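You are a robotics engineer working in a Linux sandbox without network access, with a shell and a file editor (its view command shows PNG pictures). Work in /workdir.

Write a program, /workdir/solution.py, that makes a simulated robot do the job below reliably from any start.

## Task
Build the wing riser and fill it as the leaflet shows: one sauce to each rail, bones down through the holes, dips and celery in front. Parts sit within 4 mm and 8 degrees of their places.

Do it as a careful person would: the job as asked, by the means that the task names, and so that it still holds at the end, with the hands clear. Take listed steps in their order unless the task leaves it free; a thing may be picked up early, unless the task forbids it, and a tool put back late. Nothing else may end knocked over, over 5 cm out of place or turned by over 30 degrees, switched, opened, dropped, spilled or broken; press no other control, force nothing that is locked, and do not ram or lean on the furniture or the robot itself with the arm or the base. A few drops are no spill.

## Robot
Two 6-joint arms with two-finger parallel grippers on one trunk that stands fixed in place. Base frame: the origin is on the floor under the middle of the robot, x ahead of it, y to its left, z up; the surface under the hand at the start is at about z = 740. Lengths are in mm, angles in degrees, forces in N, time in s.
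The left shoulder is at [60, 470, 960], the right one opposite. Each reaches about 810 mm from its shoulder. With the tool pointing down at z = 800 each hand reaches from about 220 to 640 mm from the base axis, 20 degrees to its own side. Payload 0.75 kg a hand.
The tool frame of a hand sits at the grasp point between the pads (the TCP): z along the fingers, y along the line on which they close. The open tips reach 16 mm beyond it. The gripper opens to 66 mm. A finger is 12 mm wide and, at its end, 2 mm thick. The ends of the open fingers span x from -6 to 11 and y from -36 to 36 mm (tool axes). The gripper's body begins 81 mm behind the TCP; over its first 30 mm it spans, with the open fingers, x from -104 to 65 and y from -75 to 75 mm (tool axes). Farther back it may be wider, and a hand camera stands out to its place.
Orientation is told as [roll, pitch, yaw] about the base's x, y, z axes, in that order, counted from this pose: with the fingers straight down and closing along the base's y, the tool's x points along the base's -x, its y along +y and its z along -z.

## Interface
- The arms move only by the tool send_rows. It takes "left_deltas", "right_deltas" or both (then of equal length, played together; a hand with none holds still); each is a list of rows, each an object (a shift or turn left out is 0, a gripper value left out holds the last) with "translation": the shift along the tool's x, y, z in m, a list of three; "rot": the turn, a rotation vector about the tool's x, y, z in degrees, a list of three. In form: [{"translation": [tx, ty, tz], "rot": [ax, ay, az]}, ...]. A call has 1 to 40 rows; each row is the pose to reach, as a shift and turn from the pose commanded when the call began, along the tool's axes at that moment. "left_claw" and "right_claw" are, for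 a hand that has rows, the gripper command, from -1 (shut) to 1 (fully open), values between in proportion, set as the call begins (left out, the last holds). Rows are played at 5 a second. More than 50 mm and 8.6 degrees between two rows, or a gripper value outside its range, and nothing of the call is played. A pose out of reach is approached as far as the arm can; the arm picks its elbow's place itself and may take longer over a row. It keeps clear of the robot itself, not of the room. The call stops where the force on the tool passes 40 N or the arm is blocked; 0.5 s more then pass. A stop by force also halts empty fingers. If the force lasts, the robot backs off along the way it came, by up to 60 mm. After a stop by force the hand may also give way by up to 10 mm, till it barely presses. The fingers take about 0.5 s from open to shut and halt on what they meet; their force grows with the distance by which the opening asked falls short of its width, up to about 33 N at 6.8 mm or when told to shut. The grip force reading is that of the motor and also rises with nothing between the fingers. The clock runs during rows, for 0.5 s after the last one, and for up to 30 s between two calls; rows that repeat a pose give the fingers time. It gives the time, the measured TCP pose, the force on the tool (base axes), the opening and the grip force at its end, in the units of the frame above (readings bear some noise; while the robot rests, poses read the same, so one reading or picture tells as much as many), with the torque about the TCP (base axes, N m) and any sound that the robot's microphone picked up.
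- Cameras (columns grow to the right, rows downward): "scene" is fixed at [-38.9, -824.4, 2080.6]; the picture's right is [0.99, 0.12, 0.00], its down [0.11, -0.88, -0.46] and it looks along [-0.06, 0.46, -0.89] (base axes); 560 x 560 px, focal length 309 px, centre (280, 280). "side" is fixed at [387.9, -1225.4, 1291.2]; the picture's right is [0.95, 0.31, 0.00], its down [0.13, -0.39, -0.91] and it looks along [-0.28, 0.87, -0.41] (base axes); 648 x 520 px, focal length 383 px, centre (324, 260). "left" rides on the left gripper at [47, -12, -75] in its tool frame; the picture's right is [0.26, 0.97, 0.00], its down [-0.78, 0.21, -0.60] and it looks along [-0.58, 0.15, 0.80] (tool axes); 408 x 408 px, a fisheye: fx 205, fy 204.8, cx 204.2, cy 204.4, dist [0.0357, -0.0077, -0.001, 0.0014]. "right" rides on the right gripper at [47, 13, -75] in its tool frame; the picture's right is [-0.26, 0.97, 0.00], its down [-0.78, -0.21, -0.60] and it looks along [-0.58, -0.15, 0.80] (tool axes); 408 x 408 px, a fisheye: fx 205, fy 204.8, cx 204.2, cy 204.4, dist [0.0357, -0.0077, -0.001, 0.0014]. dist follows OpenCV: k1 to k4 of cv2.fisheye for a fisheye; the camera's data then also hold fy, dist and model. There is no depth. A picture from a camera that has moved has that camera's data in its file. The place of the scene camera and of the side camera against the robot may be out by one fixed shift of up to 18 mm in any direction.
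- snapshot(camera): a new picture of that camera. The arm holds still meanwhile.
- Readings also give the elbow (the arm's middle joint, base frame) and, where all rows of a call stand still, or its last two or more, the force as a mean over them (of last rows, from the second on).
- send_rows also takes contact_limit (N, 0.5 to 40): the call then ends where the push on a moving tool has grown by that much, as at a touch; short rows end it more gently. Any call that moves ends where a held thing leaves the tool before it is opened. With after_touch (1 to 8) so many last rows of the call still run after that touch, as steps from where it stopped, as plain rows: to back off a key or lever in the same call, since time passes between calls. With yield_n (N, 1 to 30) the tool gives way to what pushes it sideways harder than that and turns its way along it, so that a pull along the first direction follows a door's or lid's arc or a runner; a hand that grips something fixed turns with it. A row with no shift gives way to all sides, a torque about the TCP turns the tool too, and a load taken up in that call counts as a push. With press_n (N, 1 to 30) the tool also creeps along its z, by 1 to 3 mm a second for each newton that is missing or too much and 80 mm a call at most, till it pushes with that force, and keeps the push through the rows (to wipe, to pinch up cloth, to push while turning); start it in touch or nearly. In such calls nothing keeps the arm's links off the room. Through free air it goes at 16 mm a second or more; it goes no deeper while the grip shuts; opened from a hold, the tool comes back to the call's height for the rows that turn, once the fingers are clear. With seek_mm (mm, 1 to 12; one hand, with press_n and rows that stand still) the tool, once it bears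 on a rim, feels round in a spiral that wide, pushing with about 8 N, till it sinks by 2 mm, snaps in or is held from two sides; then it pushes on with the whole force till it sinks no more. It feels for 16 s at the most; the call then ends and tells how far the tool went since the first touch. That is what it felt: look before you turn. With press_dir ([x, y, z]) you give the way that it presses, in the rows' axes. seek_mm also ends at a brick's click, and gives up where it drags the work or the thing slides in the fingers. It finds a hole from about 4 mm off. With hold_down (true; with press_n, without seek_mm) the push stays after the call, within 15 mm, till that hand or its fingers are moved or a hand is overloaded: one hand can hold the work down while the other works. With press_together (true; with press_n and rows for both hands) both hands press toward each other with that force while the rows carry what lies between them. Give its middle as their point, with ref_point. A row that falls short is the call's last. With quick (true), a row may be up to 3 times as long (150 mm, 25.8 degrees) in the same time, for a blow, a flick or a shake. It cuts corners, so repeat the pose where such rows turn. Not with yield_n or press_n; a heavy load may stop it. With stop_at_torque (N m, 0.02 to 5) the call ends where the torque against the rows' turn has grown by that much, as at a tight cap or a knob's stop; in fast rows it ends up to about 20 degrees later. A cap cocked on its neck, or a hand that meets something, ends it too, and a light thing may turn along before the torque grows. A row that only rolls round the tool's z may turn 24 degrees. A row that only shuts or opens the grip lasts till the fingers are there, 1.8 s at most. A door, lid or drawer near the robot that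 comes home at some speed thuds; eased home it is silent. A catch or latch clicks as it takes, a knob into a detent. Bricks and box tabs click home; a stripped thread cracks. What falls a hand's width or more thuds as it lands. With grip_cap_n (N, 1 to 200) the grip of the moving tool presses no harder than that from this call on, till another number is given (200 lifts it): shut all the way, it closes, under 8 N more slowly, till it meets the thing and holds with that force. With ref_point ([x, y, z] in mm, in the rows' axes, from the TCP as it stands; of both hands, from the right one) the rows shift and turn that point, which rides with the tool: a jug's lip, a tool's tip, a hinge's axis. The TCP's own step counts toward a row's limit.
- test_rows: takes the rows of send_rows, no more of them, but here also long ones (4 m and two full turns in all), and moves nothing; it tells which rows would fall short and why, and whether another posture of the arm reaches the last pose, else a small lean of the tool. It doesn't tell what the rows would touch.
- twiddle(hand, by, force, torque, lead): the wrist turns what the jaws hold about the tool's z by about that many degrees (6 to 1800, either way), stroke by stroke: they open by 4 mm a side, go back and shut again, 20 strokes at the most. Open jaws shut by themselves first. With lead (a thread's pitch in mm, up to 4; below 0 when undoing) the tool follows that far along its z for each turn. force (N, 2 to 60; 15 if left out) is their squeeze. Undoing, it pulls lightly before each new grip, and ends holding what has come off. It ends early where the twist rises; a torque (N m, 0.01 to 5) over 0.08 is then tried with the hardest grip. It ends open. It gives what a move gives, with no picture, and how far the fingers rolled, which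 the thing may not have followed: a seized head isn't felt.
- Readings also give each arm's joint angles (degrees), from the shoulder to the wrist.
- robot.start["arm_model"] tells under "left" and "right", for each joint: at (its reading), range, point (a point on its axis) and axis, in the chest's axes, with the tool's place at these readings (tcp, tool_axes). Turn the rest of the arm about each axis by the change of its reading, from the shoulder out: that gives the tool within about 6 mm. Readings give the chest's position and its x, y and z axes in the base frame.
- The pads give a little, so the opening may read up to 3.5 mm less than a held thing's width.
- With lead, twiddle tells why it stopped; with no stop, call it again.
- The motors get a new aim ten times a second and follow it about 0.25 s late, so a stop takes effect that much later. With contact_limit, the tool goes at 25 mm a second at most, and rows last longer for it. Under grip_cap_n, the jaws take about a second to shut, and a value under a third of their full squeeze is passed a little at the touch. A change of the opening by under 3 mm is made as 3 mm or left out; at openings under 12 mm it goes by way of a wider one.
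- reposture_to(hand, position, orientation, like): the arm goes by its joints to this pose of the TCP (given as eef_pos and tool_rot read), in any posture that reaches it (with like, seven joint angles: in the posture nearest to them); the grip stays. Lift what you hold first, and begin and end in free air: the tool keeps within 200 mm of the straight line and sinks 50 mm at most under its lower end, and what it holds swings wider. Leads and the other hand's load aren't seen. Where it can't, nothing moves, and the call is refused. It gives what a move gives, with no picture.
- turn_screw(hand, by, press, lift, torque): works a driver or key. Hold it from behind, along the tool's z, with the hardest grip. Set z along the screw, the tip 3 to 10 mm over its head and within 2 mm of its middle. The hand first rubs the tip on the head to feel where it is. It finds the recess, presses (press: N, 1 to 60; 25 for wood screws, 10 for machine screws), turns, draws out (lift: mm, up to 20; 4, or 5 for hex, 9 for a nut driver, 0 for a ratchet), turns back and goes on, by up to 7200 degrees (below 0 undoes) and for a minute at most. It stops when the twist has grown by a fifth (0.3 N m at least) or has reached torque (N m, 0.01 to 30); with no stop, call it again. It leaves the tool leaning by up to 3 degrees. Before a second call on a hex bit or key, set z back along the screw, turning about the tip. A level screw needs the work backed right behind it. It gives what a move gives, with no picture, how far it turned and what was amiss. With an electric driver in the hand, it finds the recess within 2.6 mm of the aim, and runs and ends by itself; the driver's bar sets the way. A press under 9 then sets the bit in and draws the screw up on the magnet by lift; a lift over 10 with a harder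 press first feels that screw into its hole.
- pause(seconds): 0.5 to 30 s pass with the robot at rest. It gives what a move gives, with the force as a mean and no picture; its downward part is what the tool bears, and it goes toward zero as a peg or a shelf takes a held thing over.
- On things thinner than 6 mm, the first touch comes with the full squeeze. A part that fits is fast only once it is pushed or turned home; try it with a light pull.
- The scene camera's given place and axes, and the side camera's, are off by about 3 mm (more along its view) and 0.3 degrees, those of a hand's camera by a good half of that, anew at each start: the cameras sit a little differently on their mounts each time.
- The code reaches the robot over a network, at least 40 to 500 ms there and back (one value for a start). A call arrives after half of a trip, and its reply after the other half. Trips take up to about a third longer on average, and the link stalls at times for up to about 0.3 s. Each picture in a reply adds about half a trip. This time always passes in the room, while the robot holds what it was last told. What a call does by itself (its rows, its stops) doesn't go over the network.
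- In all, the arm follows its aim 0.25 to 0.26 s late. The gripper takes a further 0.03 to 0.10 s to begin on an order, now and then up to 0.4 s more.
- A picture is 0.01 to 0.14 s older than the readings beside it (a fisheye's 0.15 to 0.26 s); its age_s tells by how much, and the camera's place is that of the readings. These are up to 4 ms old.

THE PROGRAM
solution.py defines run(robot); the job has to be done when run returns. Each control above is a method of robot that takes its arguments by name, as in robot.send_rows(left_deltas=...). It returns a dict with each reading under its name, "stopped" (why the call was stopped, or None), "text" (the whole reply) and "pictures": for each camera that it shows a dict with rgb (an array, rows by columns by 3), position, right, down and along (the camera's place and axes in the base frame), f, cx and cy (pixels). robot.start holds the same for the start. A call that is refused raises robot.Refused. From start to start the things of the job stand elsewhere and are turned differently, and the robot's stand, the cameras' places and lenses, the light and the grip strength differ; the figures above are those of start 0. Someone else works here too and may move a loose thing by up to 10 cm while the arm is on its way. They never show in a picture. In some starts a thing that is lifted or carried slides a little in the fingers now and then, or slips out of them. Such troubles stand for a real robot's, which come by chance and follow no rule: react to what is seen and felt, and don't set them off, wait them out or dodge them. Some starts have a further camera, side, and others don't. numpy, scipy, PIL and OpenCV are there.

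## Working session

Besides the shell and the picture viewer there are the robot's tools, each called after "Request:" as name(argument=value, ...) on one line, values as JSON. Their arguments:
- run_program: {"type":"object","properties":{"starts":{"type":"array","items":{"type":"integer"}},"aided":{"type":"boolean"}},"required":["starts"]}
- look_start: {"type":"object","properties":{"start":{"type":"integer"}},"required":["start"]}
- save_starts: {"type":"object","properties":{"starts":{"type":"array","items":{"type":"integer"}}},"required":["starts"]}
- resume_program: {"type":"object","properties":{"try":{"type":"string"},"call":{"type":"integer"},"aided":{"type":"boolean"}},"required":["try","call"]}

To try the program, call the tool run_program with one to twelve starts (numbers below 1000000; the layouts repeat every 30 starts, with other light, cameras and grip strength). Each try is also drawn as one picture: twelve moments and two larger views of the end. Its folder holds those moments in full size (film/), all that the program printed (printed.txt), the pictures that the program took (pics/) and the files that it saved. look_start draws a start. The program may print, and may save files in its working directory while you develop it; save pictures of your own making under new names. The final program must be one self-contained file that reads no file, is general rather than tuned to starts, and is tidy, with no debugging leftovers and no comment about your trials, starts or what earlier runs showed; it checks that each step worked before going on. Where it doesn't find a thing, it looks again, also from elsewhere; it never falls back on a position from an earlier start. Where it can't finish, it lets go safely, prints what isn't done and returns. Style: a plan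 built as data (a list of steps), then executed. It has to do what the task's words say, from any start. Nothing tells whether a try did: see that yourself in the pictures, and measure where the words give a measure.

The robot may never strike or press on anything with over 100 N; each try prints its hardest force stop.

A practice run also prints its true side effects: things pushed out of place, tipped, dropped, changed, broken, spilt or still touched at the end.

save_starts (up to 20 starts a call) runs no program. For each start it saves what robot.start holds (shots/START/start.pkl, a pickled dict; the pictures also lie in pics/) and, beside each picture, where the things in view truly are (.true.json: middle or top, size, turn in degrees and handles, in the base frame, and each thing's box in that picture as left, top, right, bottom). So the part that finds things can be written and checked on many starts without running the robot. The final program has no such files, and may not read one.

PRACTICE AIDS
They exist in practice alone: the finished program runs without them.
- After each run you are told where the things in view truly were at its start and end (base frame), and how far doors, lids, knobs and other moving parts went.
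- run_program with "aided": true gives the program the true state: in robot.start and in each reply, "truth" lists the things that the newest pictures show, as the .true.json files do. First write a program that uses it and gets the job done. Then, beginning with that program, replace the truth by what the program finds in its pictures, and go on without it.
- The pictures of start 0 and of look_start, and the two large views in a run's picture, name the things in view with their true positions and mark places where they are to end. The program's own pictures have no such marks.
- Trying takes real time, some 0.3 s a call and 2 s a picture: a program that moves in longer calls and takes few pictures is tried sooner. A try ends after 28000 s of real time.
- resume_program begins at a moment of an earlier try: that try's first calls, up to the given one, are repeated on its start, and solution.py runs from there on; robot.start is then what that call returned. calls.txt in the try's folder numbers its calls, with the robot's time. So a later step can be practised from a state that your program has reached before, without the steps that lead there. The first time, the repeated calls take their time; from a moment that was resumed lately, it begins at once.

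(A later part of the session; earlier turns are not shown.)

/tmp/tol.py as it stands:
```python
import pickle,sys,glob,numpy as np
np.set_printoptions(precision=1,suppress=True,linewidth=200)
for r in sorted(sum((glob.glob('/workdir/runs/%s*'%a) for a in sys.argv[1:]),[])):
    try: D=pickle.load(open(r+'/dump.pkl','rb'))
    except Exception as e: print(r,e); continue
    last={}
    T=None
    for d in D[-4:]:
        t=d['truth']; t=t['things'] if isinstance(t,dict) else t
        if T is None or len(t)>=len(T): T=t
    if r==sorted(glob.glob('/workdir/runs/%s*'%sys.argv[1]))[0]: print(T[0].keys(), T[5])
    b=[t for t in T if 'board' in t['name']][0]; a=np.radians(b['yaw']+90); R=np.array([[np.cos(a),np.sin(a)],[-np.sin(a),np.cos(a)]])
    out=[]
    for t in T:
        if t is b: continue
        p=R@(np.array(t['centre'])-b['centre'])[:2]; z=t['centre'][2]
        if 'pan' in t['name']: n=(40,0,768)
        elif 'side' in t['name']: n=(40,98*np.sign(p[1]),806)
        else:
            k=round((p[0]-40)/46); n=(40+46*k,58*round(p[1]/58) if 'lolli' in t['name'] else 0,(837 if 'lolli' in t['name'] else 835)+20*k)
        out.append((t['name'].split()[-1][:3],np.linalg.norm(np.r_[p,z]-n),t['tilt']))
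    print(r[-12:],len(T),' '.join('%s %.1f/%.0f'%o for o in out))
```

```bash
cd /workdir && ls && ls src dev && wc -l src/* && python3 /tmp/tol.py 040 2>&1 | tail -30
```

```text
dev
pics
runs
shots
solution.py
src
start0
dev:
askew.py
bm.py
bm0.py
bmv.py
cm.py
crops.py
cu.py
dbg.py
dv.py
ed.py
ends.py
ev.py
ex1.py
ex10.py
ex2.py
ex3.py
ex4.py
ex5.py
ex6.py
ex7.py
ex8.py
ex9.py
exlib.py
first.py
fitb.py
fitc.py
fs.py
lay.py
load.py
m1.py
m2.py
m3.py
m4.py
m5.py
m6.py
mk.sh
ms.py
nocups.py
only.py
pre.py
rp.py
sheet.py
st1.py
st2.py
t1.py
t10.py
t11.py
t12.py
t13.py
t14.py
t15.py
t16.py
t17.py
t2.py
t3.py
t4.py
t5.py
t6.py
t7.py
t8.py
t9.py
top.py
v0.py
x1.py
x2.py
x3.py
x4.py
x5.py

src:
a_geometry.py
b_shapes.py
c_vision.py
d_world.py
e_kinds.py
f_planner.py
g_rig.py
h_cell.py
i_worker.py
j_finder.py
k_job.py
   157 src/a_geometry.py
   299 src/b_shapes.py
   223 src/c_vision.py
   226 src/d_world.py
    95 src/e_kinds.py
   298 src/f_planner.py
   185 src/g_rig.py
   183 src/h_cell.py
   318 src/i_worker.py
   321 src/j_finder.py
   324 src/k_job.py
  2629 total
dict_keys(['name', 'centre', 'size', 'yaw', 'tilt', 'foot_top_z']) {'name': 'buffalo chicken lollipop', 'centre': [482.0, 23.0, 817.0], 'size': [35.0, 35.0, 83.0], 'yaw': -90.0, 'tilt': 5, 'foot_top_z': [773.0, 860.0]}
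040_start306 16 pan 0.0/0 sid 1.0/0 sid 1.0/0 rai 2.2/0 lol 2.2/5 lol 1.4/1 lol 2.8/3 rai 2.0/0 lol 2.0/5 lol 2.2/2 lol 2.0/2 rai 2.2/0 lol 2.0/2 lol 1.0/0 lol 2.2/1
040_start313 16 pan 1.1/0 sid 0.7/0 sid 0.6/0 rai 0.2/0 lol 0.8/4 lol 0.2/2 lol 0.2/2 rai 0.1/0 lol 0.6/0 lol 1.2/2 lol 1.2/2 rai 0.6/0 lol 1.0/2 lol 0.1/2 lol 0.1/3
040_start314 16 pan 1.1/0 sid 0.6/0 sid 0.7/0 rai 0.2/0 lol 1.6/6 lol 1.0/2 lol 0.2/2 rai 1.1/0 lol 1.1/1 lol 0.6/2 lol 1.1/3 rai 0.1/0 lol 1.0/2 lol 0.1/2 lol 1.1/3
040_start318 16 pan 0.4/0 sid 0.6/0 sid 0.6/0 rai 0.8/0 lol 1.3/5 lol 0.8/4 lol 1.3/3 rai 0.4/0 lol 0.4/1 lol 1.1/0 lol 1.1/2 rai 1.1/0 lol 2.1/5 lol 2.3/5 lol 0.0/2
040_start319 16 pan 2.0/0 sid 1.0/0 sid 1.0/0 rai 1.3/0 lol 1.3/3 lol 1.3/1 lol 1.3/3 rai 2.0/0 lol 2.0/2 lol 2.0/4 lol 2.0/2 rai 1.5/0 lol 1.5/2 lol 1.5/2 lol 1.8/1
040_start321 16 pan 2.0/0 sid 1.0/0 sid 1.0/0 rai 1.0/0 lol 1.0/2 lol 1.0/2 lol 0.1/2 rai 1.2/0 lol 2.0/2 lol 1.2/4 lol 1.2/2 rai 1.1/0 lol 1.1/3 lol 1.8/1 lol 1.8/1
040_start322 16 pan 0.1/0 sid 0.2/0 sid 0.2/0 rai 1.0/0 lol 1.0/2 lol 1.0/1 lol 1.1/1 rai 1.1/0 lol 2.2/5 lol 2.3/2 lol 1.1/2 rai 1.2/0 lol 1.2/2 lol 1.2/3 lol 0.4/2
040_start323 16 pan 1.0/0 sid 1.4/0 sid 1.0/0 rai 2.0/0 lol 2.0/3 lol 1.0/1 lol 2.0/1 rai 2.2/0 lol 2.2/2 lol 2.2/2 lol 2.2/3 rai 2.2/0 lol 2.2/2 lol 2.2/2 lol 1.4/1
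040_start324 16 pan 0.2/0 sid 1.0/0 sid 1.3/0 rai 2.0/0 lol 2.0/3 lol 2.3/2 lol 2.1/3 rai 0.2/0 lol 0.1/3 lol 0.4/3 lol 0.8/4 rai 1.6/0 lol 2.5/4 lol 2.4/1 lol 2.3/2
040_start325 16 pan 0.3/0 sid 0.4/0 sid 0.7/0 rai 1.0/0 lol 1.0/2 lol 1.0/2 lol 0.1/2 rai 0.5/0 lol 1.0/4 lol 1.1/1 lol 2.0/1 rai 1.1/0 lol 1.1/1 lol 0.5/1 lol 1.5/3
040_start326 16 pan 1.2/0 sid 0.4/0 sid 0.8/0 rai 1.0/0 lol 1.0/1 lol 1.0/3 lol 1.0/2 rai 1.1/0 lol 1.1/1 lol 2.4/4 lol 2.0/1 rai 1.1/0 lol 2.1/1 lol 1.1/1 lol 2.5/3
040_start329 16 pan 1.1/0 sid 0.6/0 sid 0.6/0 rai 1.3/0 lol 2.0/3 lol 1.3/1 lol 1.0/4 rai 1.5/0 lol 1.1/1 lol 1.2/2 lol 1.2/4 rai 1.1/0 lol 1.5/1 lol 1.5/1 lol 1.4/2
```

```bash
cd /workdir && cat dev/mk.sh && cat dev/ends.py && python3 dev/ends.py 040 -1
```

```text
#!/bin/bash
# mk.sh [experiment.py ...] : solution.py = src + experiment
cd /workdir; cat src/[a-z]_*.py > solution.py; for f in "$@"; do cat dev/$f >> solution.py; done; python3 -m py_compile solution.py && rm -rf __pycache__
import sys,glob,os,re
from PIL import Image,ImageDraw
runs=sorted(glob.glob('/workdir/runs/%s*'%sys.argv[1]))
which=[int(a) for a in sys.argv[2].split(',')] if len(sys.argv)>2 else [-2]
if len(sys.argv)>3: runs=[r for r in runs if r.split('start')[-1] in sys.argv[3:]]
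tiles=[]
for r in runs:
    p=sorted(glob.glob(r+'/pics/*.png'),key=lambda f:int(os.path.basename(f).split('_')[0]))
    p=[f for f in p if 'scene' not in f and 'side' not in os.path.basename(f)]
    for w in which:
        im=Image.open(p[w]).convert('RGB').crop((40,20,368,320)); ImageDraw.Draw(im).text((2,2),r.split('/')[-1]+' '+os.path.basename(p[w]),fill=(255,255,0)); tiles.append(im)
n=4; W=Image.new('RGB',(328*n,300*((len(tiles)+n-1)//n)))
for i,t in enumerate(tiles): W.paste(t,(328*(i%n),300*(i//n)))
W.save('/tmp/v.png')
```

View /tmp/v.png

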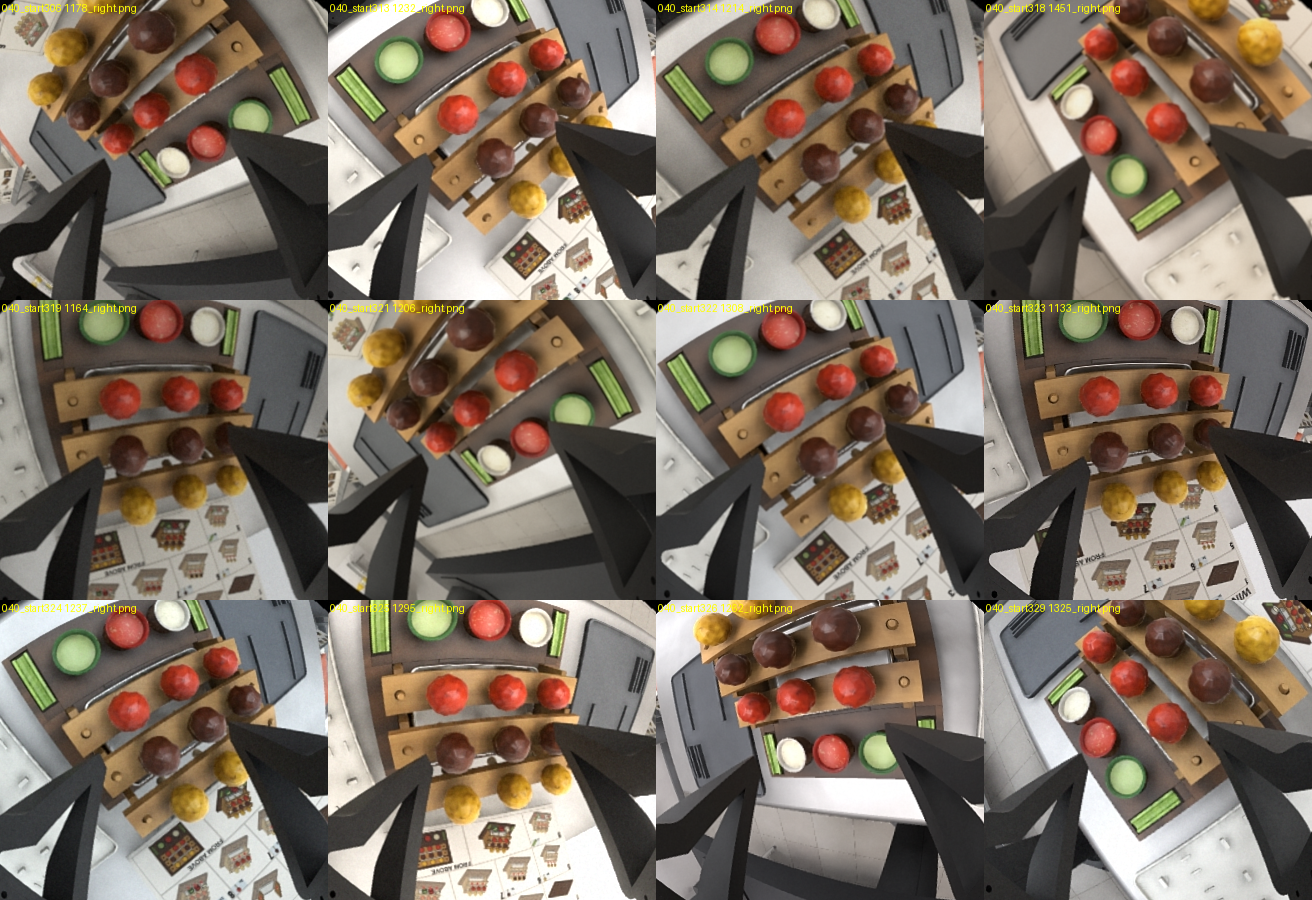

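```bash
cd /workdir && cp -r src /tmp/src_040 && cat src/a_geometry.py src/e_kinds.py
```

```text
"""Build the wing riser and fill it as the leaflet shows.

The hand cameras match models of the parts to their pictures.  One Kalman filter holds
the poses of the parts together with the errors of both arms, so every picture also
calibrates the arm that took it.  Lengths are in mm, angles in degrees.
"""
import contextlib
import functools
import itertools
from collections import namedtuple

import cv2
import numpy as np
from scipy.spatial.transform import Rotation

# ---------------------------------------------------------------- geometry

X, Y, Z = np.eye(3)
RAD = np.pi / 180
TABLE = 740.0
AROUND = np.array([0 * X, 11 * X, -11 * X, 11 * Y, -11 * Y])


def unit(v):
    v = np.asarray(v, float)
    return v / (np.linalg.norm(v, axis=-1, keepdims=True) + 1e-12)


def skew(v):
    return np.array([[0, -v[2], v[1]], [v[2], 0, -v[0]], [-v[1], v[0], 0]])


def rot(vector):
    """Rotation matrix of a rotation vector."""
    return cv2.Rodrigues(np.asarray(vector, float) * RAD)[0]


def rotvec(matrix):
    return Rotation.from_matrix(matrix).as_rotvec() / RAD


def angle(a, b):
    return np.arccos(np.clip(unit(a) @ unit(b), -1, 1)) / RAD


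def wrap(degrees):
    return (degrees + 180) % 360 - 180


def pose(place=(0, 0, 0), turn=None):
    m = np.eye(4)
    m[:3, 3] = place
    if turn is not None:
        m[:3, :3] = turn if np.ndim(turn) == 2 else rot(turn)
    return m


def inverse(m):
    return pose(-m[:3, :3].T @ m[:3, 3], m[:3, :3].T)


def apply(m, points):
    return np.asarray(points, float) @ m[:3, :3].T + m[:3, 3]


def shifted(m, by):
    return pose(by) @ m


def turned(m, vector, about):
    r = rot(vector)
    return pose(about - r @ about, r) @ m


def small_pose(twist):
    """Pose of a twist: a rotation vector, then a shift."""
    return pose(twist[3:], twist[:3])


def twist_of(m):
    return np.r_[rotvec(m[:3, :3]), m[:3, 3]]


def adjoint(m):
    """Carries a twist given in the frame m over to the frame in which m is given."""
    r = m[:3, :3]
    a = np.zeros((6, 6))
    a[:3, :3] = a[3:, 3:] = r
    a[3:, :3] = skew(m[:3, 3]) @ r * RAD
    return a


def blend(a, b, share):
    return pose(a[:3, 3] + share * (b[:3, 3] - a[:3, 3]),
                rot(share * rotvec(b[:3, :3] @ a[:3, :3].T)) @ a[:3, :3])


def frame(z_axis, y_hint, place=(0, 0, 0)):
    z = unit(z_axis)
    x = unit(np.cross(y_hint, z))
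    return pose(place, np.c_[x, np.cross(z, x), z])


def heading(degrees):
    return np.array([np.cos(degrees * RAD), np.sin(degrees * RAD), 0])


def bearing(v):
    return np.arctan2(v[1], v[0]) / RAD


# ---------------------------------------------------------------- kinematics

FINGERS_DOWN = np.diag([-1.0, 1, -1])
UPPER_ARM, UPPER_ARM_BEND, FOREARM, HAND = 305.85, 11.23, 300.0, 199.75
SIDE = {"left": -1, "right": 1}
OTHER = {"left": "right", "right": "left"}


def shoulder(hand):
    return np.array([60, -470.0 * SIDE[hand], 960])


def forward(hand, q):
    """The tool's pose, and each joint's axis and a point on it."""
    s = SIDE[hand]
    waist = rot(Z * s * q[0])
    forearm = waist @ rot(Y * (q[1] + q[2]))
    rolled = forearm @ rot(Z * s * q[3])
    tool = rolled @ rot(Y * q[4]) @ rot(Z * s * q[5])
    root = shoulder(hand)
    elbow = root + waist @ rot(Y * (q[1] + UPPER_ARM_BEND))[:, 2] * UPPER_ARM
    wrist = elbow + forearm[:, 2] * FOREARM
    axes = np.array([s * Z, waist[:, 1], waist[:, 1], s * forearm[:, 2], rolled[:, 1], s * tool[:, 2]])
    points = np.array([root, root, elbow, wrist, wrist, wrist])
    return pose(wrist + tool[:, 2] * HAND, tool), axes, points


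def solve(hand, tools):
    """Joint angles for tool poses (..., 4, 4), with the wrist bent forward; NaN where out of reach."""
    s = SIDE[hand]
    w = tools[..., :3, 3] - tools[..., :3, 2] * HAND - shoulder(hand)
    d = np.linalg.norm(w, axis=-1)
    waist = np.arctan2(w[..., 1], w[..., 0])
    with np.errstate(invalid="ignore"):
        line = np.arccos(w[..., 2] / d)
        upper = line - np.arccos((UPPER_ARM ** 2 + d * d - FOREARM ** 2) / (2 * UPPER_ARM * d))
        fore = line + np.arccos((FOREARM ** 2 + d * d - UPPER_ARM ** 2) / (2 * FOREARM * d))
    cw, sw, cf, sf = np.cos(waist), np.sin(waist), np.cos(fore), np.sin(fore)
    to_forearm = np.stack([np.stack([cf * cw, cf * sw, -sf], -1), np.stack([-sw, cw, 0 * sw], -1),
                           np.stack([sf * cw, sf * sw, cf], -1)], -2)
    m = to_forearm @ tools[..., :3, :3]
    upper = upper - UPPER_ARM_BEND * RAD
    return np.stack([s * waist, upper, fore - upper, s * np.arctan2(m[..., 1, 2], m[..., 0, 2]),
                     np.arccos(np.clip(m[..., 2, 2], -1, 1)), s * np.arctan2(m[..., 2, 1], -m[..., 2, 0])], -1) / RAD


# ---------------------------------------------------------------- how each kind of part is handled

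Grip = namedtuple("Grip", "pose width opening cost")


def grips(point, closing, width, gap, leans, cost=0.0, touch=(0, 0, 6), lean_cost=0.3):
    """Grips that close along one line and lean about it; `touch` is where the point lies in the tool's frame."""
    down = unit(np.cross(closing, np.cross(closing, Z)))
    for lean, flip in itertools.product(leans, (1, -1)):
        tool = frame(rot(closing * lean) @ down, flip * closing, point) @ pose(-np.array(touch))
        yield Grip(tool, width, min(width + 2 * gap, OPEN), cost + lean_cost * (lean / 60) ** 2)


def pan_grips():
    for touch, extra in ((13.5 * Z, 0), (15.5 * Z, 0.8)):
        for along in (-30, -15, 0, 15, 30):
            yield from grips((-62.5, along, 8), X, 3, 8, range(-60, 61, 10), cost=extra + (along / 40) ** 2, touch=touch)
        yield from grips((0, -82.5, 8), Y, 3, 8, range(-60, 61, 10), cost=extra + 1, touch=touch)


def side_grips():
    """By its faces, or across its top step if it lies flat."""
    spots = [(x, STEP_TOPS[int((x + 69) // STEP_RUN)] - 20) for x in (-54, -36, -10, 10, 36, 54)]
    for x, z in spots + [(-50, 25), (50, 30), (50, 55)]:
        yield from grips((x, 0, z), Y, 9, 8, range(-180, 180, 12), cost=((x - 8) / 90) ** 2, lean_cost=0.05)
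    for leans in (range(50, 131, 10), range(-130, -49, 10)):
        yield from grips((STEP_RUN, 0, 92), X, STEP_RUN, 5, leans, cost=4, touch=(3.5, 0, 13.5), lean_cost=0)


def rail_grips():
    """By its edges, more lightly if it lies on a flat top, or aslant from a lower edge to an upper one, which reaches farther."""
    for y in range(-75, 76, 15):
        yield from grips((0, y, 5), X, 36, 5, range(-72, 73, 6), cost=(y / 80) ** 2, touch=8 * Z)
    for y in range(-60, 61, 30):
        yield from grips((0, y, 5), X, 36, 5, range(-40, 41, 10), cost=1.5 + (y / 80) ** 2, touch=(3.5, 0, 13.5))
    for y, (slant, extra) in itertools.product(range(-45, 46, 15), ((15, 1), (21, 2.5))):
        yield from grips((0, y, 5), rot(Y * slant) @ X, 37.3, 4.5, range(-48, 49, 6), cost=extra + (y / 80) ** 2, touch=(3.5, 0, 12))


def lollipop_grips():
    """By the meat, or aslant across it, which reaches farther; on the thin bone the first touch would be too hard."""
    yield from grips((0, 0, 0), Y, 2 * MEAT_RADIUS, 6, range(30, 131, 6), lean_cost=0)
    for slant, extra in ((-24, 3), (-12, 1.2), (12, 1.2), (24, 3)):
        yield from grips((0, 0, 0), rot(X * slant) @ Y, 2 * MEAT_RADIUS, 6, range(112, 141, 7), cost=extra, lean_cost=0, touch=8 * Z)


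def cup_grips():
    yield from grips((0, 0, 24), Y, 48.8, 6, range(0, 71, 7), touch=4 * Z, lean_cost=1.5)


def celery_grips():
    """By its sides, more lightly if it lies in a pocket."""
    for x in (-25, -18, -9, 0, 9, 18, 25):
        yield from grips((x, 0, 7), Y, 18, 5, range(-96, 97, 4), cost=(x / 35) ** 2, touch=12 * Z)
    for x in (-18, 0, 18):
        yield from grips((x, 0, 8), Y, 18, 5, range(-40, 41, 10), cost=3 + (x / 35) ** 2, touch=(3.5, 0, 15))


# turns: how many turns about z leave it the same; squeeze: grip force; lift: how far it rises to come free;
# feet: its points that enter its place first; entry: how far over its place it is lined up; play: how closely;
# drop: how far over its place it is let go, where the fingers would catch; tilts: turns from which it settles there by itself.
Kind = namedtuple("Kind", "shape grips turns squeeze lift feet entry play drop tilts", defaults=[0, ()])
KINDS = {
    "pan": Kind(pan_shape, list(pan_grips()), 2, 40, 30, [(x, y, 0) for x, y in rectangle(60, 80)], 10, 1.1),
    "side": Kind(side_shape, list(side_grips()), 1, 40, 25, [(x, 0, 0) for x in (-66, -25, 25, 66)], GROOVE_DEPTH + 4, 0.7),
    "rail": Kind(rail_shape, list(rail_grips()), 2, 40, 25, [(0, y, 0) for y in (-98, -50, 50, 98)], PEG_HEIGHT + 4, 1.2,
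                 tilts=[Y * a for a in (-6, -3, 3, 6)]),
    "lollipop": Kind(lollipop_shape, list(lollipop_grips()), 36, 4.5, 35, [(0, 0, -BONE_END)], BONE_END - MEAT_SEAT + 5, 1.3),
    "cup": Kind(cup_shape, list(cup_grips()), 36, 10, 25, [(x, y, 0) for x, y in rectangle(15, 15)], POCKET_DEPTH + 5, 1.1),
    "celery": Kind(celery_shape, list(celery_grips()), 2, 6, 25, [(x, 0, 0) for x in (-30, 30)], POCKET_DEPTH + 4, 1.2,
                   drop=POCKET_DEPTH + 4, tilts=[X * a for a in (-18, -12, -6, 6, 12, 18)]),
}
FOOD = ("lollipop", "cup", "celery")


def symmetries(kind):
    count = KINDS[kind].turns
    return np.array([pose(turn=Z * 360 * k / count) for k in range(count)])


def is_held(grip, opening):
    """Whether the fingers stand as far apart as they do with the part between them."""
    return max(grip.width - 6.5, 0.7) < opening < grip.width + 4.5


def lift_of(thing):
    """How far a part has to rise to come free: of the tray, or of the board if it has been put there."""
    kind = KINDS[thing.kind]
    return kind.lift if thing.origin is None else max(kind.lift, kind.entry + 5)


def held_grip(thing):
    return thing.grip._replace(pose=inverse(thing.local), cost=0)
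```

```bash
cd /workdir && cat src/k_job.py
```

```text
# ---------------------------------------------------------------- the job

Step = namedtuple("Step", "kind colour place")
Way = namedtuple("Way", "cost thing hand grip turn taking meeting_pose")
# A rail that lies beyond FAR_AHEAD can't be brought to a top step that is farther than LONG_REACH from both shoulders.
FAR_AHEAD, LONG_REACH = 660, 705
# Meat can't be taken beyond this level distance from a shoulder; its tray is then pulled nearer by PULL.
MEAT_REACH, PULL = 703, 42
# The counter is flat for at least this far in front of the tray with the riser's parts.
FLAT_AHEAD = 12


class Missing(Trouble):
    """A part that a step needs has not been found."""


def build_plan(board, last_rail_x=0.0):
    """The leaflet's steps, with each part's place on the board; of like places, the one hardest to reach comes first."""
    def reach(place):
        return min(np.linalg.norm(apply(board, place) - shoulder(hand)) for hand in SIDE)

    rails = [np.array([RISER_X + (k - 1) * STEP_RUN, 0, top - GROOVE_DEPTH]) for k, top in enumerate(STEP_TOPS)]
    plan = [("pan", None, (RISER_X, 0, 0))]
    plan += [("side", None, (RISER_X, y, -GROOVE_DEPTH)) for y in (-GROOVE_Y, GROOVE_Y)]
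    top_first = last_rail_x > FAR_AHEAD and reach(rails[2]) > LONG_REACH
    plan += [("rail", None, rails[k]) for k in ((0, 2, 1) if top_first else (0, 1, 2))]
    for colour, rail in zip(("yellow", "brown", "red"), rails[::-1]):
        holes = [rail + (0, k * HOLE_PITCH, RAIL_THICKNESS + MEAT_SEAT) for k in (0, 1, -1)]
        plan += [("lollipop", colour, place) for place in sorted(holes, key=reach, reverse=True)]
    plan += [("cup", colour, (FRONT_X, k * POCKET_PITCH, -POCKET_DEPTH)) for k, colour in ((1, "pale"), (0, "red"), (-1, "green"))]
    plan += [("celery", None, (FRONT_X, y, -POCKET_DEPTH)) for y in (CELERY_Y, -CELERY_Y)]
    return [Step(kind, colour, pose(place)) for kind, colour, place in plan]


class Job(Finder):
    """Chooses a part, a hand and a grip for each step, and carries it out."""

    def __init__(self, robot):
        super().__init__(robot)
        self.todo, self.pulled = build_plan(pose()), False

    def placed(self, kind):
        return [thing for thing in self.world.things if thing.kind == kind and thing.step]

    def carriers(self, step):
        if step.kind == "rail":
            return self.placed("side")
        if step.kind == "lollipop":
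            return [rail for rail in self.placed("rail") if abs(rail.step.place[0, 3] - step.place[0, 3]) < 1]
        return [self.board]

    def seat(self, step):
        """Where a step's part belongs, going by where the parts that carry it have been seen."""
        place = step.place
        if step.kind == "rail":
            right, left = [apply(side.local @ inverse(side.step.place), place[:3, 3] + Y * side.step.place[1, 3])
                           for side in sorted(self.carriers(step), key=lambda side: side.step.place[1, 3])]
            place = frame(Z, left - right, (left + right) / 2)
        if step.kind == "lollipop":
            rail = self.carriers(step)[0]
            holes = apply(rail.local, [(0, k * HOLE_PITCH, RAIL_THICKNESS + MEAT_SEAT) for k in (-1, 0, 1)])
            place = pose(min(holes, key=lambda hole: np.linalg.norm(hole - place[:3, 3])))
        return self.world.where(self.board) @ place

    def in_place(self, thing, step, slack=1.0):
        """Whether a part sits in a step's place; meat may lean in its hole."""
        limits = (6.5, 3.5, 25) if thing.kind == "lollipop" else (4, 3.5, 7)
        return thing.parent not in SIDE and np.all(np.abs(miss(thing, self.world.where(thing), self.seat(step))) < slack * np.array(limits))

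    # ------------------------------------------------------------ choosing

    def candidates(self, step):
        """The parts worth planning for: one begun with, the nearest rail, the piece of meat that suits the place's distance."""
        world = self.world
        free = [t for t in world.things if (t.kind, t.colour) == step[:2] and not t.step]
        if not free:
            raise Missing(f"no {step.kind} is found")
        begun = [thing for thing in free if thing.origin is not None or self.in_place(thing, step)]
        if begun:
            return [max(begun, key=lambda thing: (thing.parent in SIDE, self.in_place(thing, step)))]
        if step.kind == "rail":
            return [min(free, key=lambda thing: world.where(thing)[0, 3])]
        if step.kind == "lollipop":
            def far(where):
                return np.linalg.norm(where[:3, 3] - shoulder("right"))
            rank = sum(far(self.seat(other)) < far(self.seat(step)) - 1 for other in self.todo if other[:2] == step[:2])
            return [sorted(free, key=lambda thing: far(world.where(thing)))[min(rank, len(free) - 1)]]
        return free

    def best_way(self, thing, seat, where=None, changes=1):
        """How a part gets to a seat from where it is, or from another pose, changing hands so many times at most."""
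        world, kind, scene = self.world, KINDS[thing.kind], self.scene_about(thing)
        changes *= thing.kind != "cup"
        held = thing.parent if thing.parent in SIDE and where is None else None
        sources = [Hold(thing)] if held else [
            Site(world, hand, thing, world.where(thing) if where is None else where, lift_of(thing), scene) for hand in SIDE]

        def target(hand, as_held=False):
            return Site(world, hand, thing, shifted(seat, Z * kind.drop), kind.entry - kind.drop + 8, scene, kind.tilts, as_held)

        targets, ways = {hand: target(hand, hand == held) for hand in SIDE}, []
        for source in sources:
            cost, g = choose_grip(source, targets[source.hand])
            ways.append(Way(cost, thing, source.hand, source.grip(g), targets[source.hand].turn(g), None, None))
        for source in sources if changes and min(way.cost for way in ways) > 2 else ():
            cost, g, taking, meeting_pose = choose_handover(world, thing, source, targets[OTHER[source.hand]], scene)
            ways.append(Way(cost + 2, thing, source.hand, source.grip(g), None, taking, meeting_pose))
        for source in sources if changes > 1 and np.isinf(min(way.cost for way in ways)) else ():
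            cost, g, taking, meeting_pose = choose_handover(world, thing, source, Midair(OTHER[source.hand], thing), scene)
            ways.append(Way(cost + choose_grip(target(source.hand))[0], thing, source.hand, source.grip(g), None, taking, meeting_pose))
        return min(ways, key=lambda way: way.cost)

    def stations(self, thing):
        """Free places to set a part down on its way: where it or its like came from, or at the board's front."""
        def on_board(place):
            return Place(lambda: self.world.where(self.board) @ place, [self.board])

        if thing.parent in SIDE:
            yield Place(thing.origin.copy, [])
        for step in self.todo if thing.kind == "cup" else ():
            if step.kind == "cup" and step.colour != thing.colour:
                yield on_board(step.place)
            if step.kind == "celery":
                yield from (on_board(shifted(step.place, (x, 0, POCKET_DEPTH))) for x in (0, -15, 15))
        for other in self.placed("cup" if thing.kind == "celery" else thing.kind):
            for yaw in (0, 45, 90, 135) if thing.kind == "celery" else (0,):
                if other.origin is not None:
                    yield Place((other.origin @ pose(turn=Z * yaw)).copy, [])

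    def station(self, thing, seat):
        """The best place from which a part that can't go straight to its seat can be taken anew, if there is one."""
        best, least = None, np.inf
        for place in self.stations(thing):
            cost = self.best_way(thing, place.seat(), changes=0).cost
            if cost < least:
                cost += self.best_way(thing, seat, place.seat()).cost
            if cost < least:
                best, least = place, cost
            if least < (1 if thing.kind == "cup" else 4):
                break
        return best

    # ------------------------------------------------------------ doing

    def bring(self, thing, place):
        """Carry a part to a place, planning anew from how it sits in the fingers."""
        for _ in range(6):
            way = self.best_way(thing, place.seat(), changes=2)
            if np.isinf(way.cost):
                break
            if thing.parent not in SIDE:
                self.pick_up(way.hand, thing, way.grip)
            elif way.taking:
                self.hand_over(way.hand, thing, way.taking, way.meeting_pose)
            else:
                return self.put_down(way.hand, thing, place, way.turn)
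        thing.hemmed_in = True
        raise Doubtful(f"no hand can bring the {thing} to its place", thing)

    def carry_out(self, step):
        place, things = Place(functools.partial(self.seat, step), self.carriers(step)), self.candidates(step)
        thing = things[0]
        if not self.in_place(thing, step):
            cost, thing = min((self.best_way(thing, place.seat()) for thing in things), key=lambda way: way.cost)[:2]
            station = self.station(thing, place.seat()) if np.isinf(cost) else None
            if station:
                self.bring(thing, station)
            self.bring(thing, place)
            if not self.in_place(thing, step):
                raise Doubtful(f"the {thing} doesn't sit in its place", thing)
        self.world.attach(thing, self.board)
        thing.step = step

    def recover(self, trouble):
        """Bring the hands clear, see what they still hold, and find what has gone."""
        world, lost = self.world, trouble.thing if isinstance(trouble, Doubtful) else None
        seats = [self.seat(step) for step in self.todo[:1]]
        for hand in sorted(SIDE, key=lambda hand: bool(world.held(hand))):
            thing = world.held(hand)
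            if thing and not world.grasps(hand):
                self.forget(thing, *seats)
                self.withdraw(hand, shifted(world.tool(hand), Z * 40))
            self.come_clear(hand)
        if lost and (lost is self.board or lost.step):
            self.find_board_again()
        elif lost in world.things and lost.parent not in SIDE:
            self.forget(lost, *seats)
        if isinstance(trouble, Missing):
            self.find_parts(self.free_hands(world.where(self.board)[:3, 3]), astray=True)
        elif self.missing and self.missing[-1].hunches:
            self.find_again(self.missing[-1])
        for hand in SIDE:
            if world.held(hand):
                self.rest(OTHER[hand])
                watching = self.go_and_see(OTHER[hand], world.tool(hand)[:3, 3], 190, lambda ways: 3 * (ways @ world.tool(hand)[:3, 1]) ** 2)
                self.check_hold(hand, watcher=OTHER[hand] if watching else None)
                self.rest(OTHER[hand])

    def insist(self, action, *arguments):
        """Try an action, and after each trouble recover and try again."""
        trouble = None
        for _ in range(8):
            try:
                if trouble:
                    self.recover(trouble)
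                return action(*arguments)
            except Trouble as error:
                if isinstance(error, Missing) and isinstance(trouble, Missing):
                    raise
                trouble = error
        raise trouble

    def inspect(self):
        """Look at the finished riser from both sides; gives the parts that the pictures don't show in their places.

        The sides are hidden by now, and the rails speak for them.
        """
        world, spot = self.world, apply(self.world.where(self.board), [0, 0, 40])
        parts = [thing for thing in world.things if thing.step and thing.kind != "side"]
        votes = dict.fromkeys([self.board, *parts], 0)
        for hand in SIDE:
            for picture in filter(None, (self.survey(hand, spot, swing, 240) for swing in (-50, 30))):
                self.look(hand, self.board, picture=picture)
                for thing in votes:
                    fit = world.compare(hand, picture, thing, shaken_by(thing, 1))[0]
                    votes[thing] += (fit.seen > 15) * (1 if fit.edges > 0.45 and fit.inside > 0.5 else -1)
                if votes[self.board] < 0 and sum(votes.values()) < 0:
                    raise Lost(self.board)
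            self.rest(hand)
        return [thing for thing in parts if votes[thing] < 0 or not self.in_place(thing, thing.step, slack=2)]

    def plan_pull(self, hand):
        """A grip on the food tray's side rim, its pose, and a shift toward the hand's shoulder that keeps the tray on the flat."""
        trays = {kind: at @ FIXTURES[kind][0][1] for kind, at in self.trays.items()}
        tray, half = trays["lollipop"], FIXTURES["lollipop"][0][0].high
        fronts = {kind: apply(at, [(x, y, 0) for x, y in rectangle(*half[:2])])[:, 0].min() for kind, at in trays.items()}
        forward_by = np.clip(fronts["lollipop"] - fronts["rail"] + FLAT_AHEAD, 0, 0.6 * PULL)
        shift = -np.array([forward_by, SIDE[hand] * np.sqrt(PULL ** 2 - forward_by ** 2), 0])
        way = shift @ tray[:3, :3]
        spot = way / abs(way[1]) * (half[1] - 2.5) + 9 * Z
        scene = Scene([(thing.shape, self.world.where(thing)) for thing in self.world.things])
        options = [grip for off in range(-35, 36, 7) for grip in grips(spot + X * off, Y, 4, 9, (-20, 0, 20), (off / 30) ** 2, 13.5 * Z)]
        grip = min(options, key=lambda grip: grip.cost + np.nan_to_num(strain(self.world, hand, tray @ grip.pose), nan=np.inf)
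                   + max(12 - scene.clearance(apply(tray @ grip.pose, hand_points(grip.opening))), 0) ** 2 / 10)
        return grip, tray @ grip.pose, shift

    def reach_for_food(self):
        """If some meat lies too far off, pull its tray a little nearer, and find the food anew."""
        world = self.world
        food = [thing for thing in world.things if thing.kind in FOOD]
        far, hand = min((max((np.hypot(*(world.where(thing)[:3, 3] - shoulder(hand))[:2]) for thing in food), default=0), hand)
                        for hand in SIDE)
        if far < MEAT_REACH or self.pulled or len(self.trays) < 2:
            return
        grip, tool, shift = self.plan_pull(hand)
        self.pinch(hand, tool, grip)
        self.pulled = True
        for thing in food:
            self.forget(thing, shifted(world.where(thing), shift))
        start = world.tool(hand)
        self.glide(hand, shifted(start, shift), pace=3, free=False)
        self.trays["lollipop"] = shifted(self.trays["lollipop"], (world.tool(hand) - start)[:3, 3] * [1, 1, 0])
        self.let_go(hand, grip)
        self.find_parts([hand])

    def take_stock(self):
        """Find the board, the parts and their trays, and lay the plan out for them."""
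        world = self.world
        for hand in SIDE:
            self.rest(hand)
        self.find_board()
        self.find_parts(SIDE)
        self.find_trays()
        self.note_fixtures()
        self.reach_for_food()
        self.note_fixtures()
        self.back = max(apply(world.where(thing), thing.shape.cloud)[:, 0].max() for thing in world.things) + 45
        rails = [world.where(thing)[0, 3] for thing in world.things if thing.kind == "rail"]
        self.todo = build_plan(world.where(self.board), max(rails, default=0))

    def work(self):
        """Carry out the plan; food that the last look doesn't find in its place is looked for and put there once more."""
        self.insist(self.take_stock)
        for last_round in (False, True):
            while self.todo:
                self.insist(self.carry_out, self.todo[0])
                self.todo.pop(0)
            amiss = self.insist(self.inspect)
            self.todo = [thing.step for thing in amiss]
            if last_round or not amiss or any(thing.kind not in FOOD for thing in amiss):
                return
            for thing in amiss:
                self.forget(thing, self.seat(thing.step))
            self.insist(self.find_again, amiss[0])

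    def set_free(self, hand):
        """Put back what the hand holds, or else lower it till it is nearly down, and take the hand away."""
        world, thing = self.world, self.world.held(hand)
        if thing:
            try:
                self.bring(thing, Place(thing.origin.copy, []))
            except Trouble:
                if thing.parent == hand:
                    room = self.scene(hand).clearance(apply(world.where(thing), thing.shape.cloud), 300)
                    self.glide(hand, shifted(world.tool(hand), -Z * room), pace=8, free=False)
                    self.let_go(hand, thing.grip)
                    world.attach(thing, None)
        self.come_clear(hand)
        self.rest(hand)


def run(robot):
    job = Job(robot)
    try:
        job.work()
    except Trouble as trouble:
        print(f"Stopped: {trouble}.")
    for hand in SIDE:
        try:
            job.set_free(hand)
        except Trouble as trouble:
            print(f"The {hand} hand stays where it is: {trouble}.")
    left = [" ".join(filter(None, (step.colour, step.kind))) for step in job.todo]
    print("Not done: " + ", ".join(left) + "." if left else "The wing riser is built and filled.")
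```

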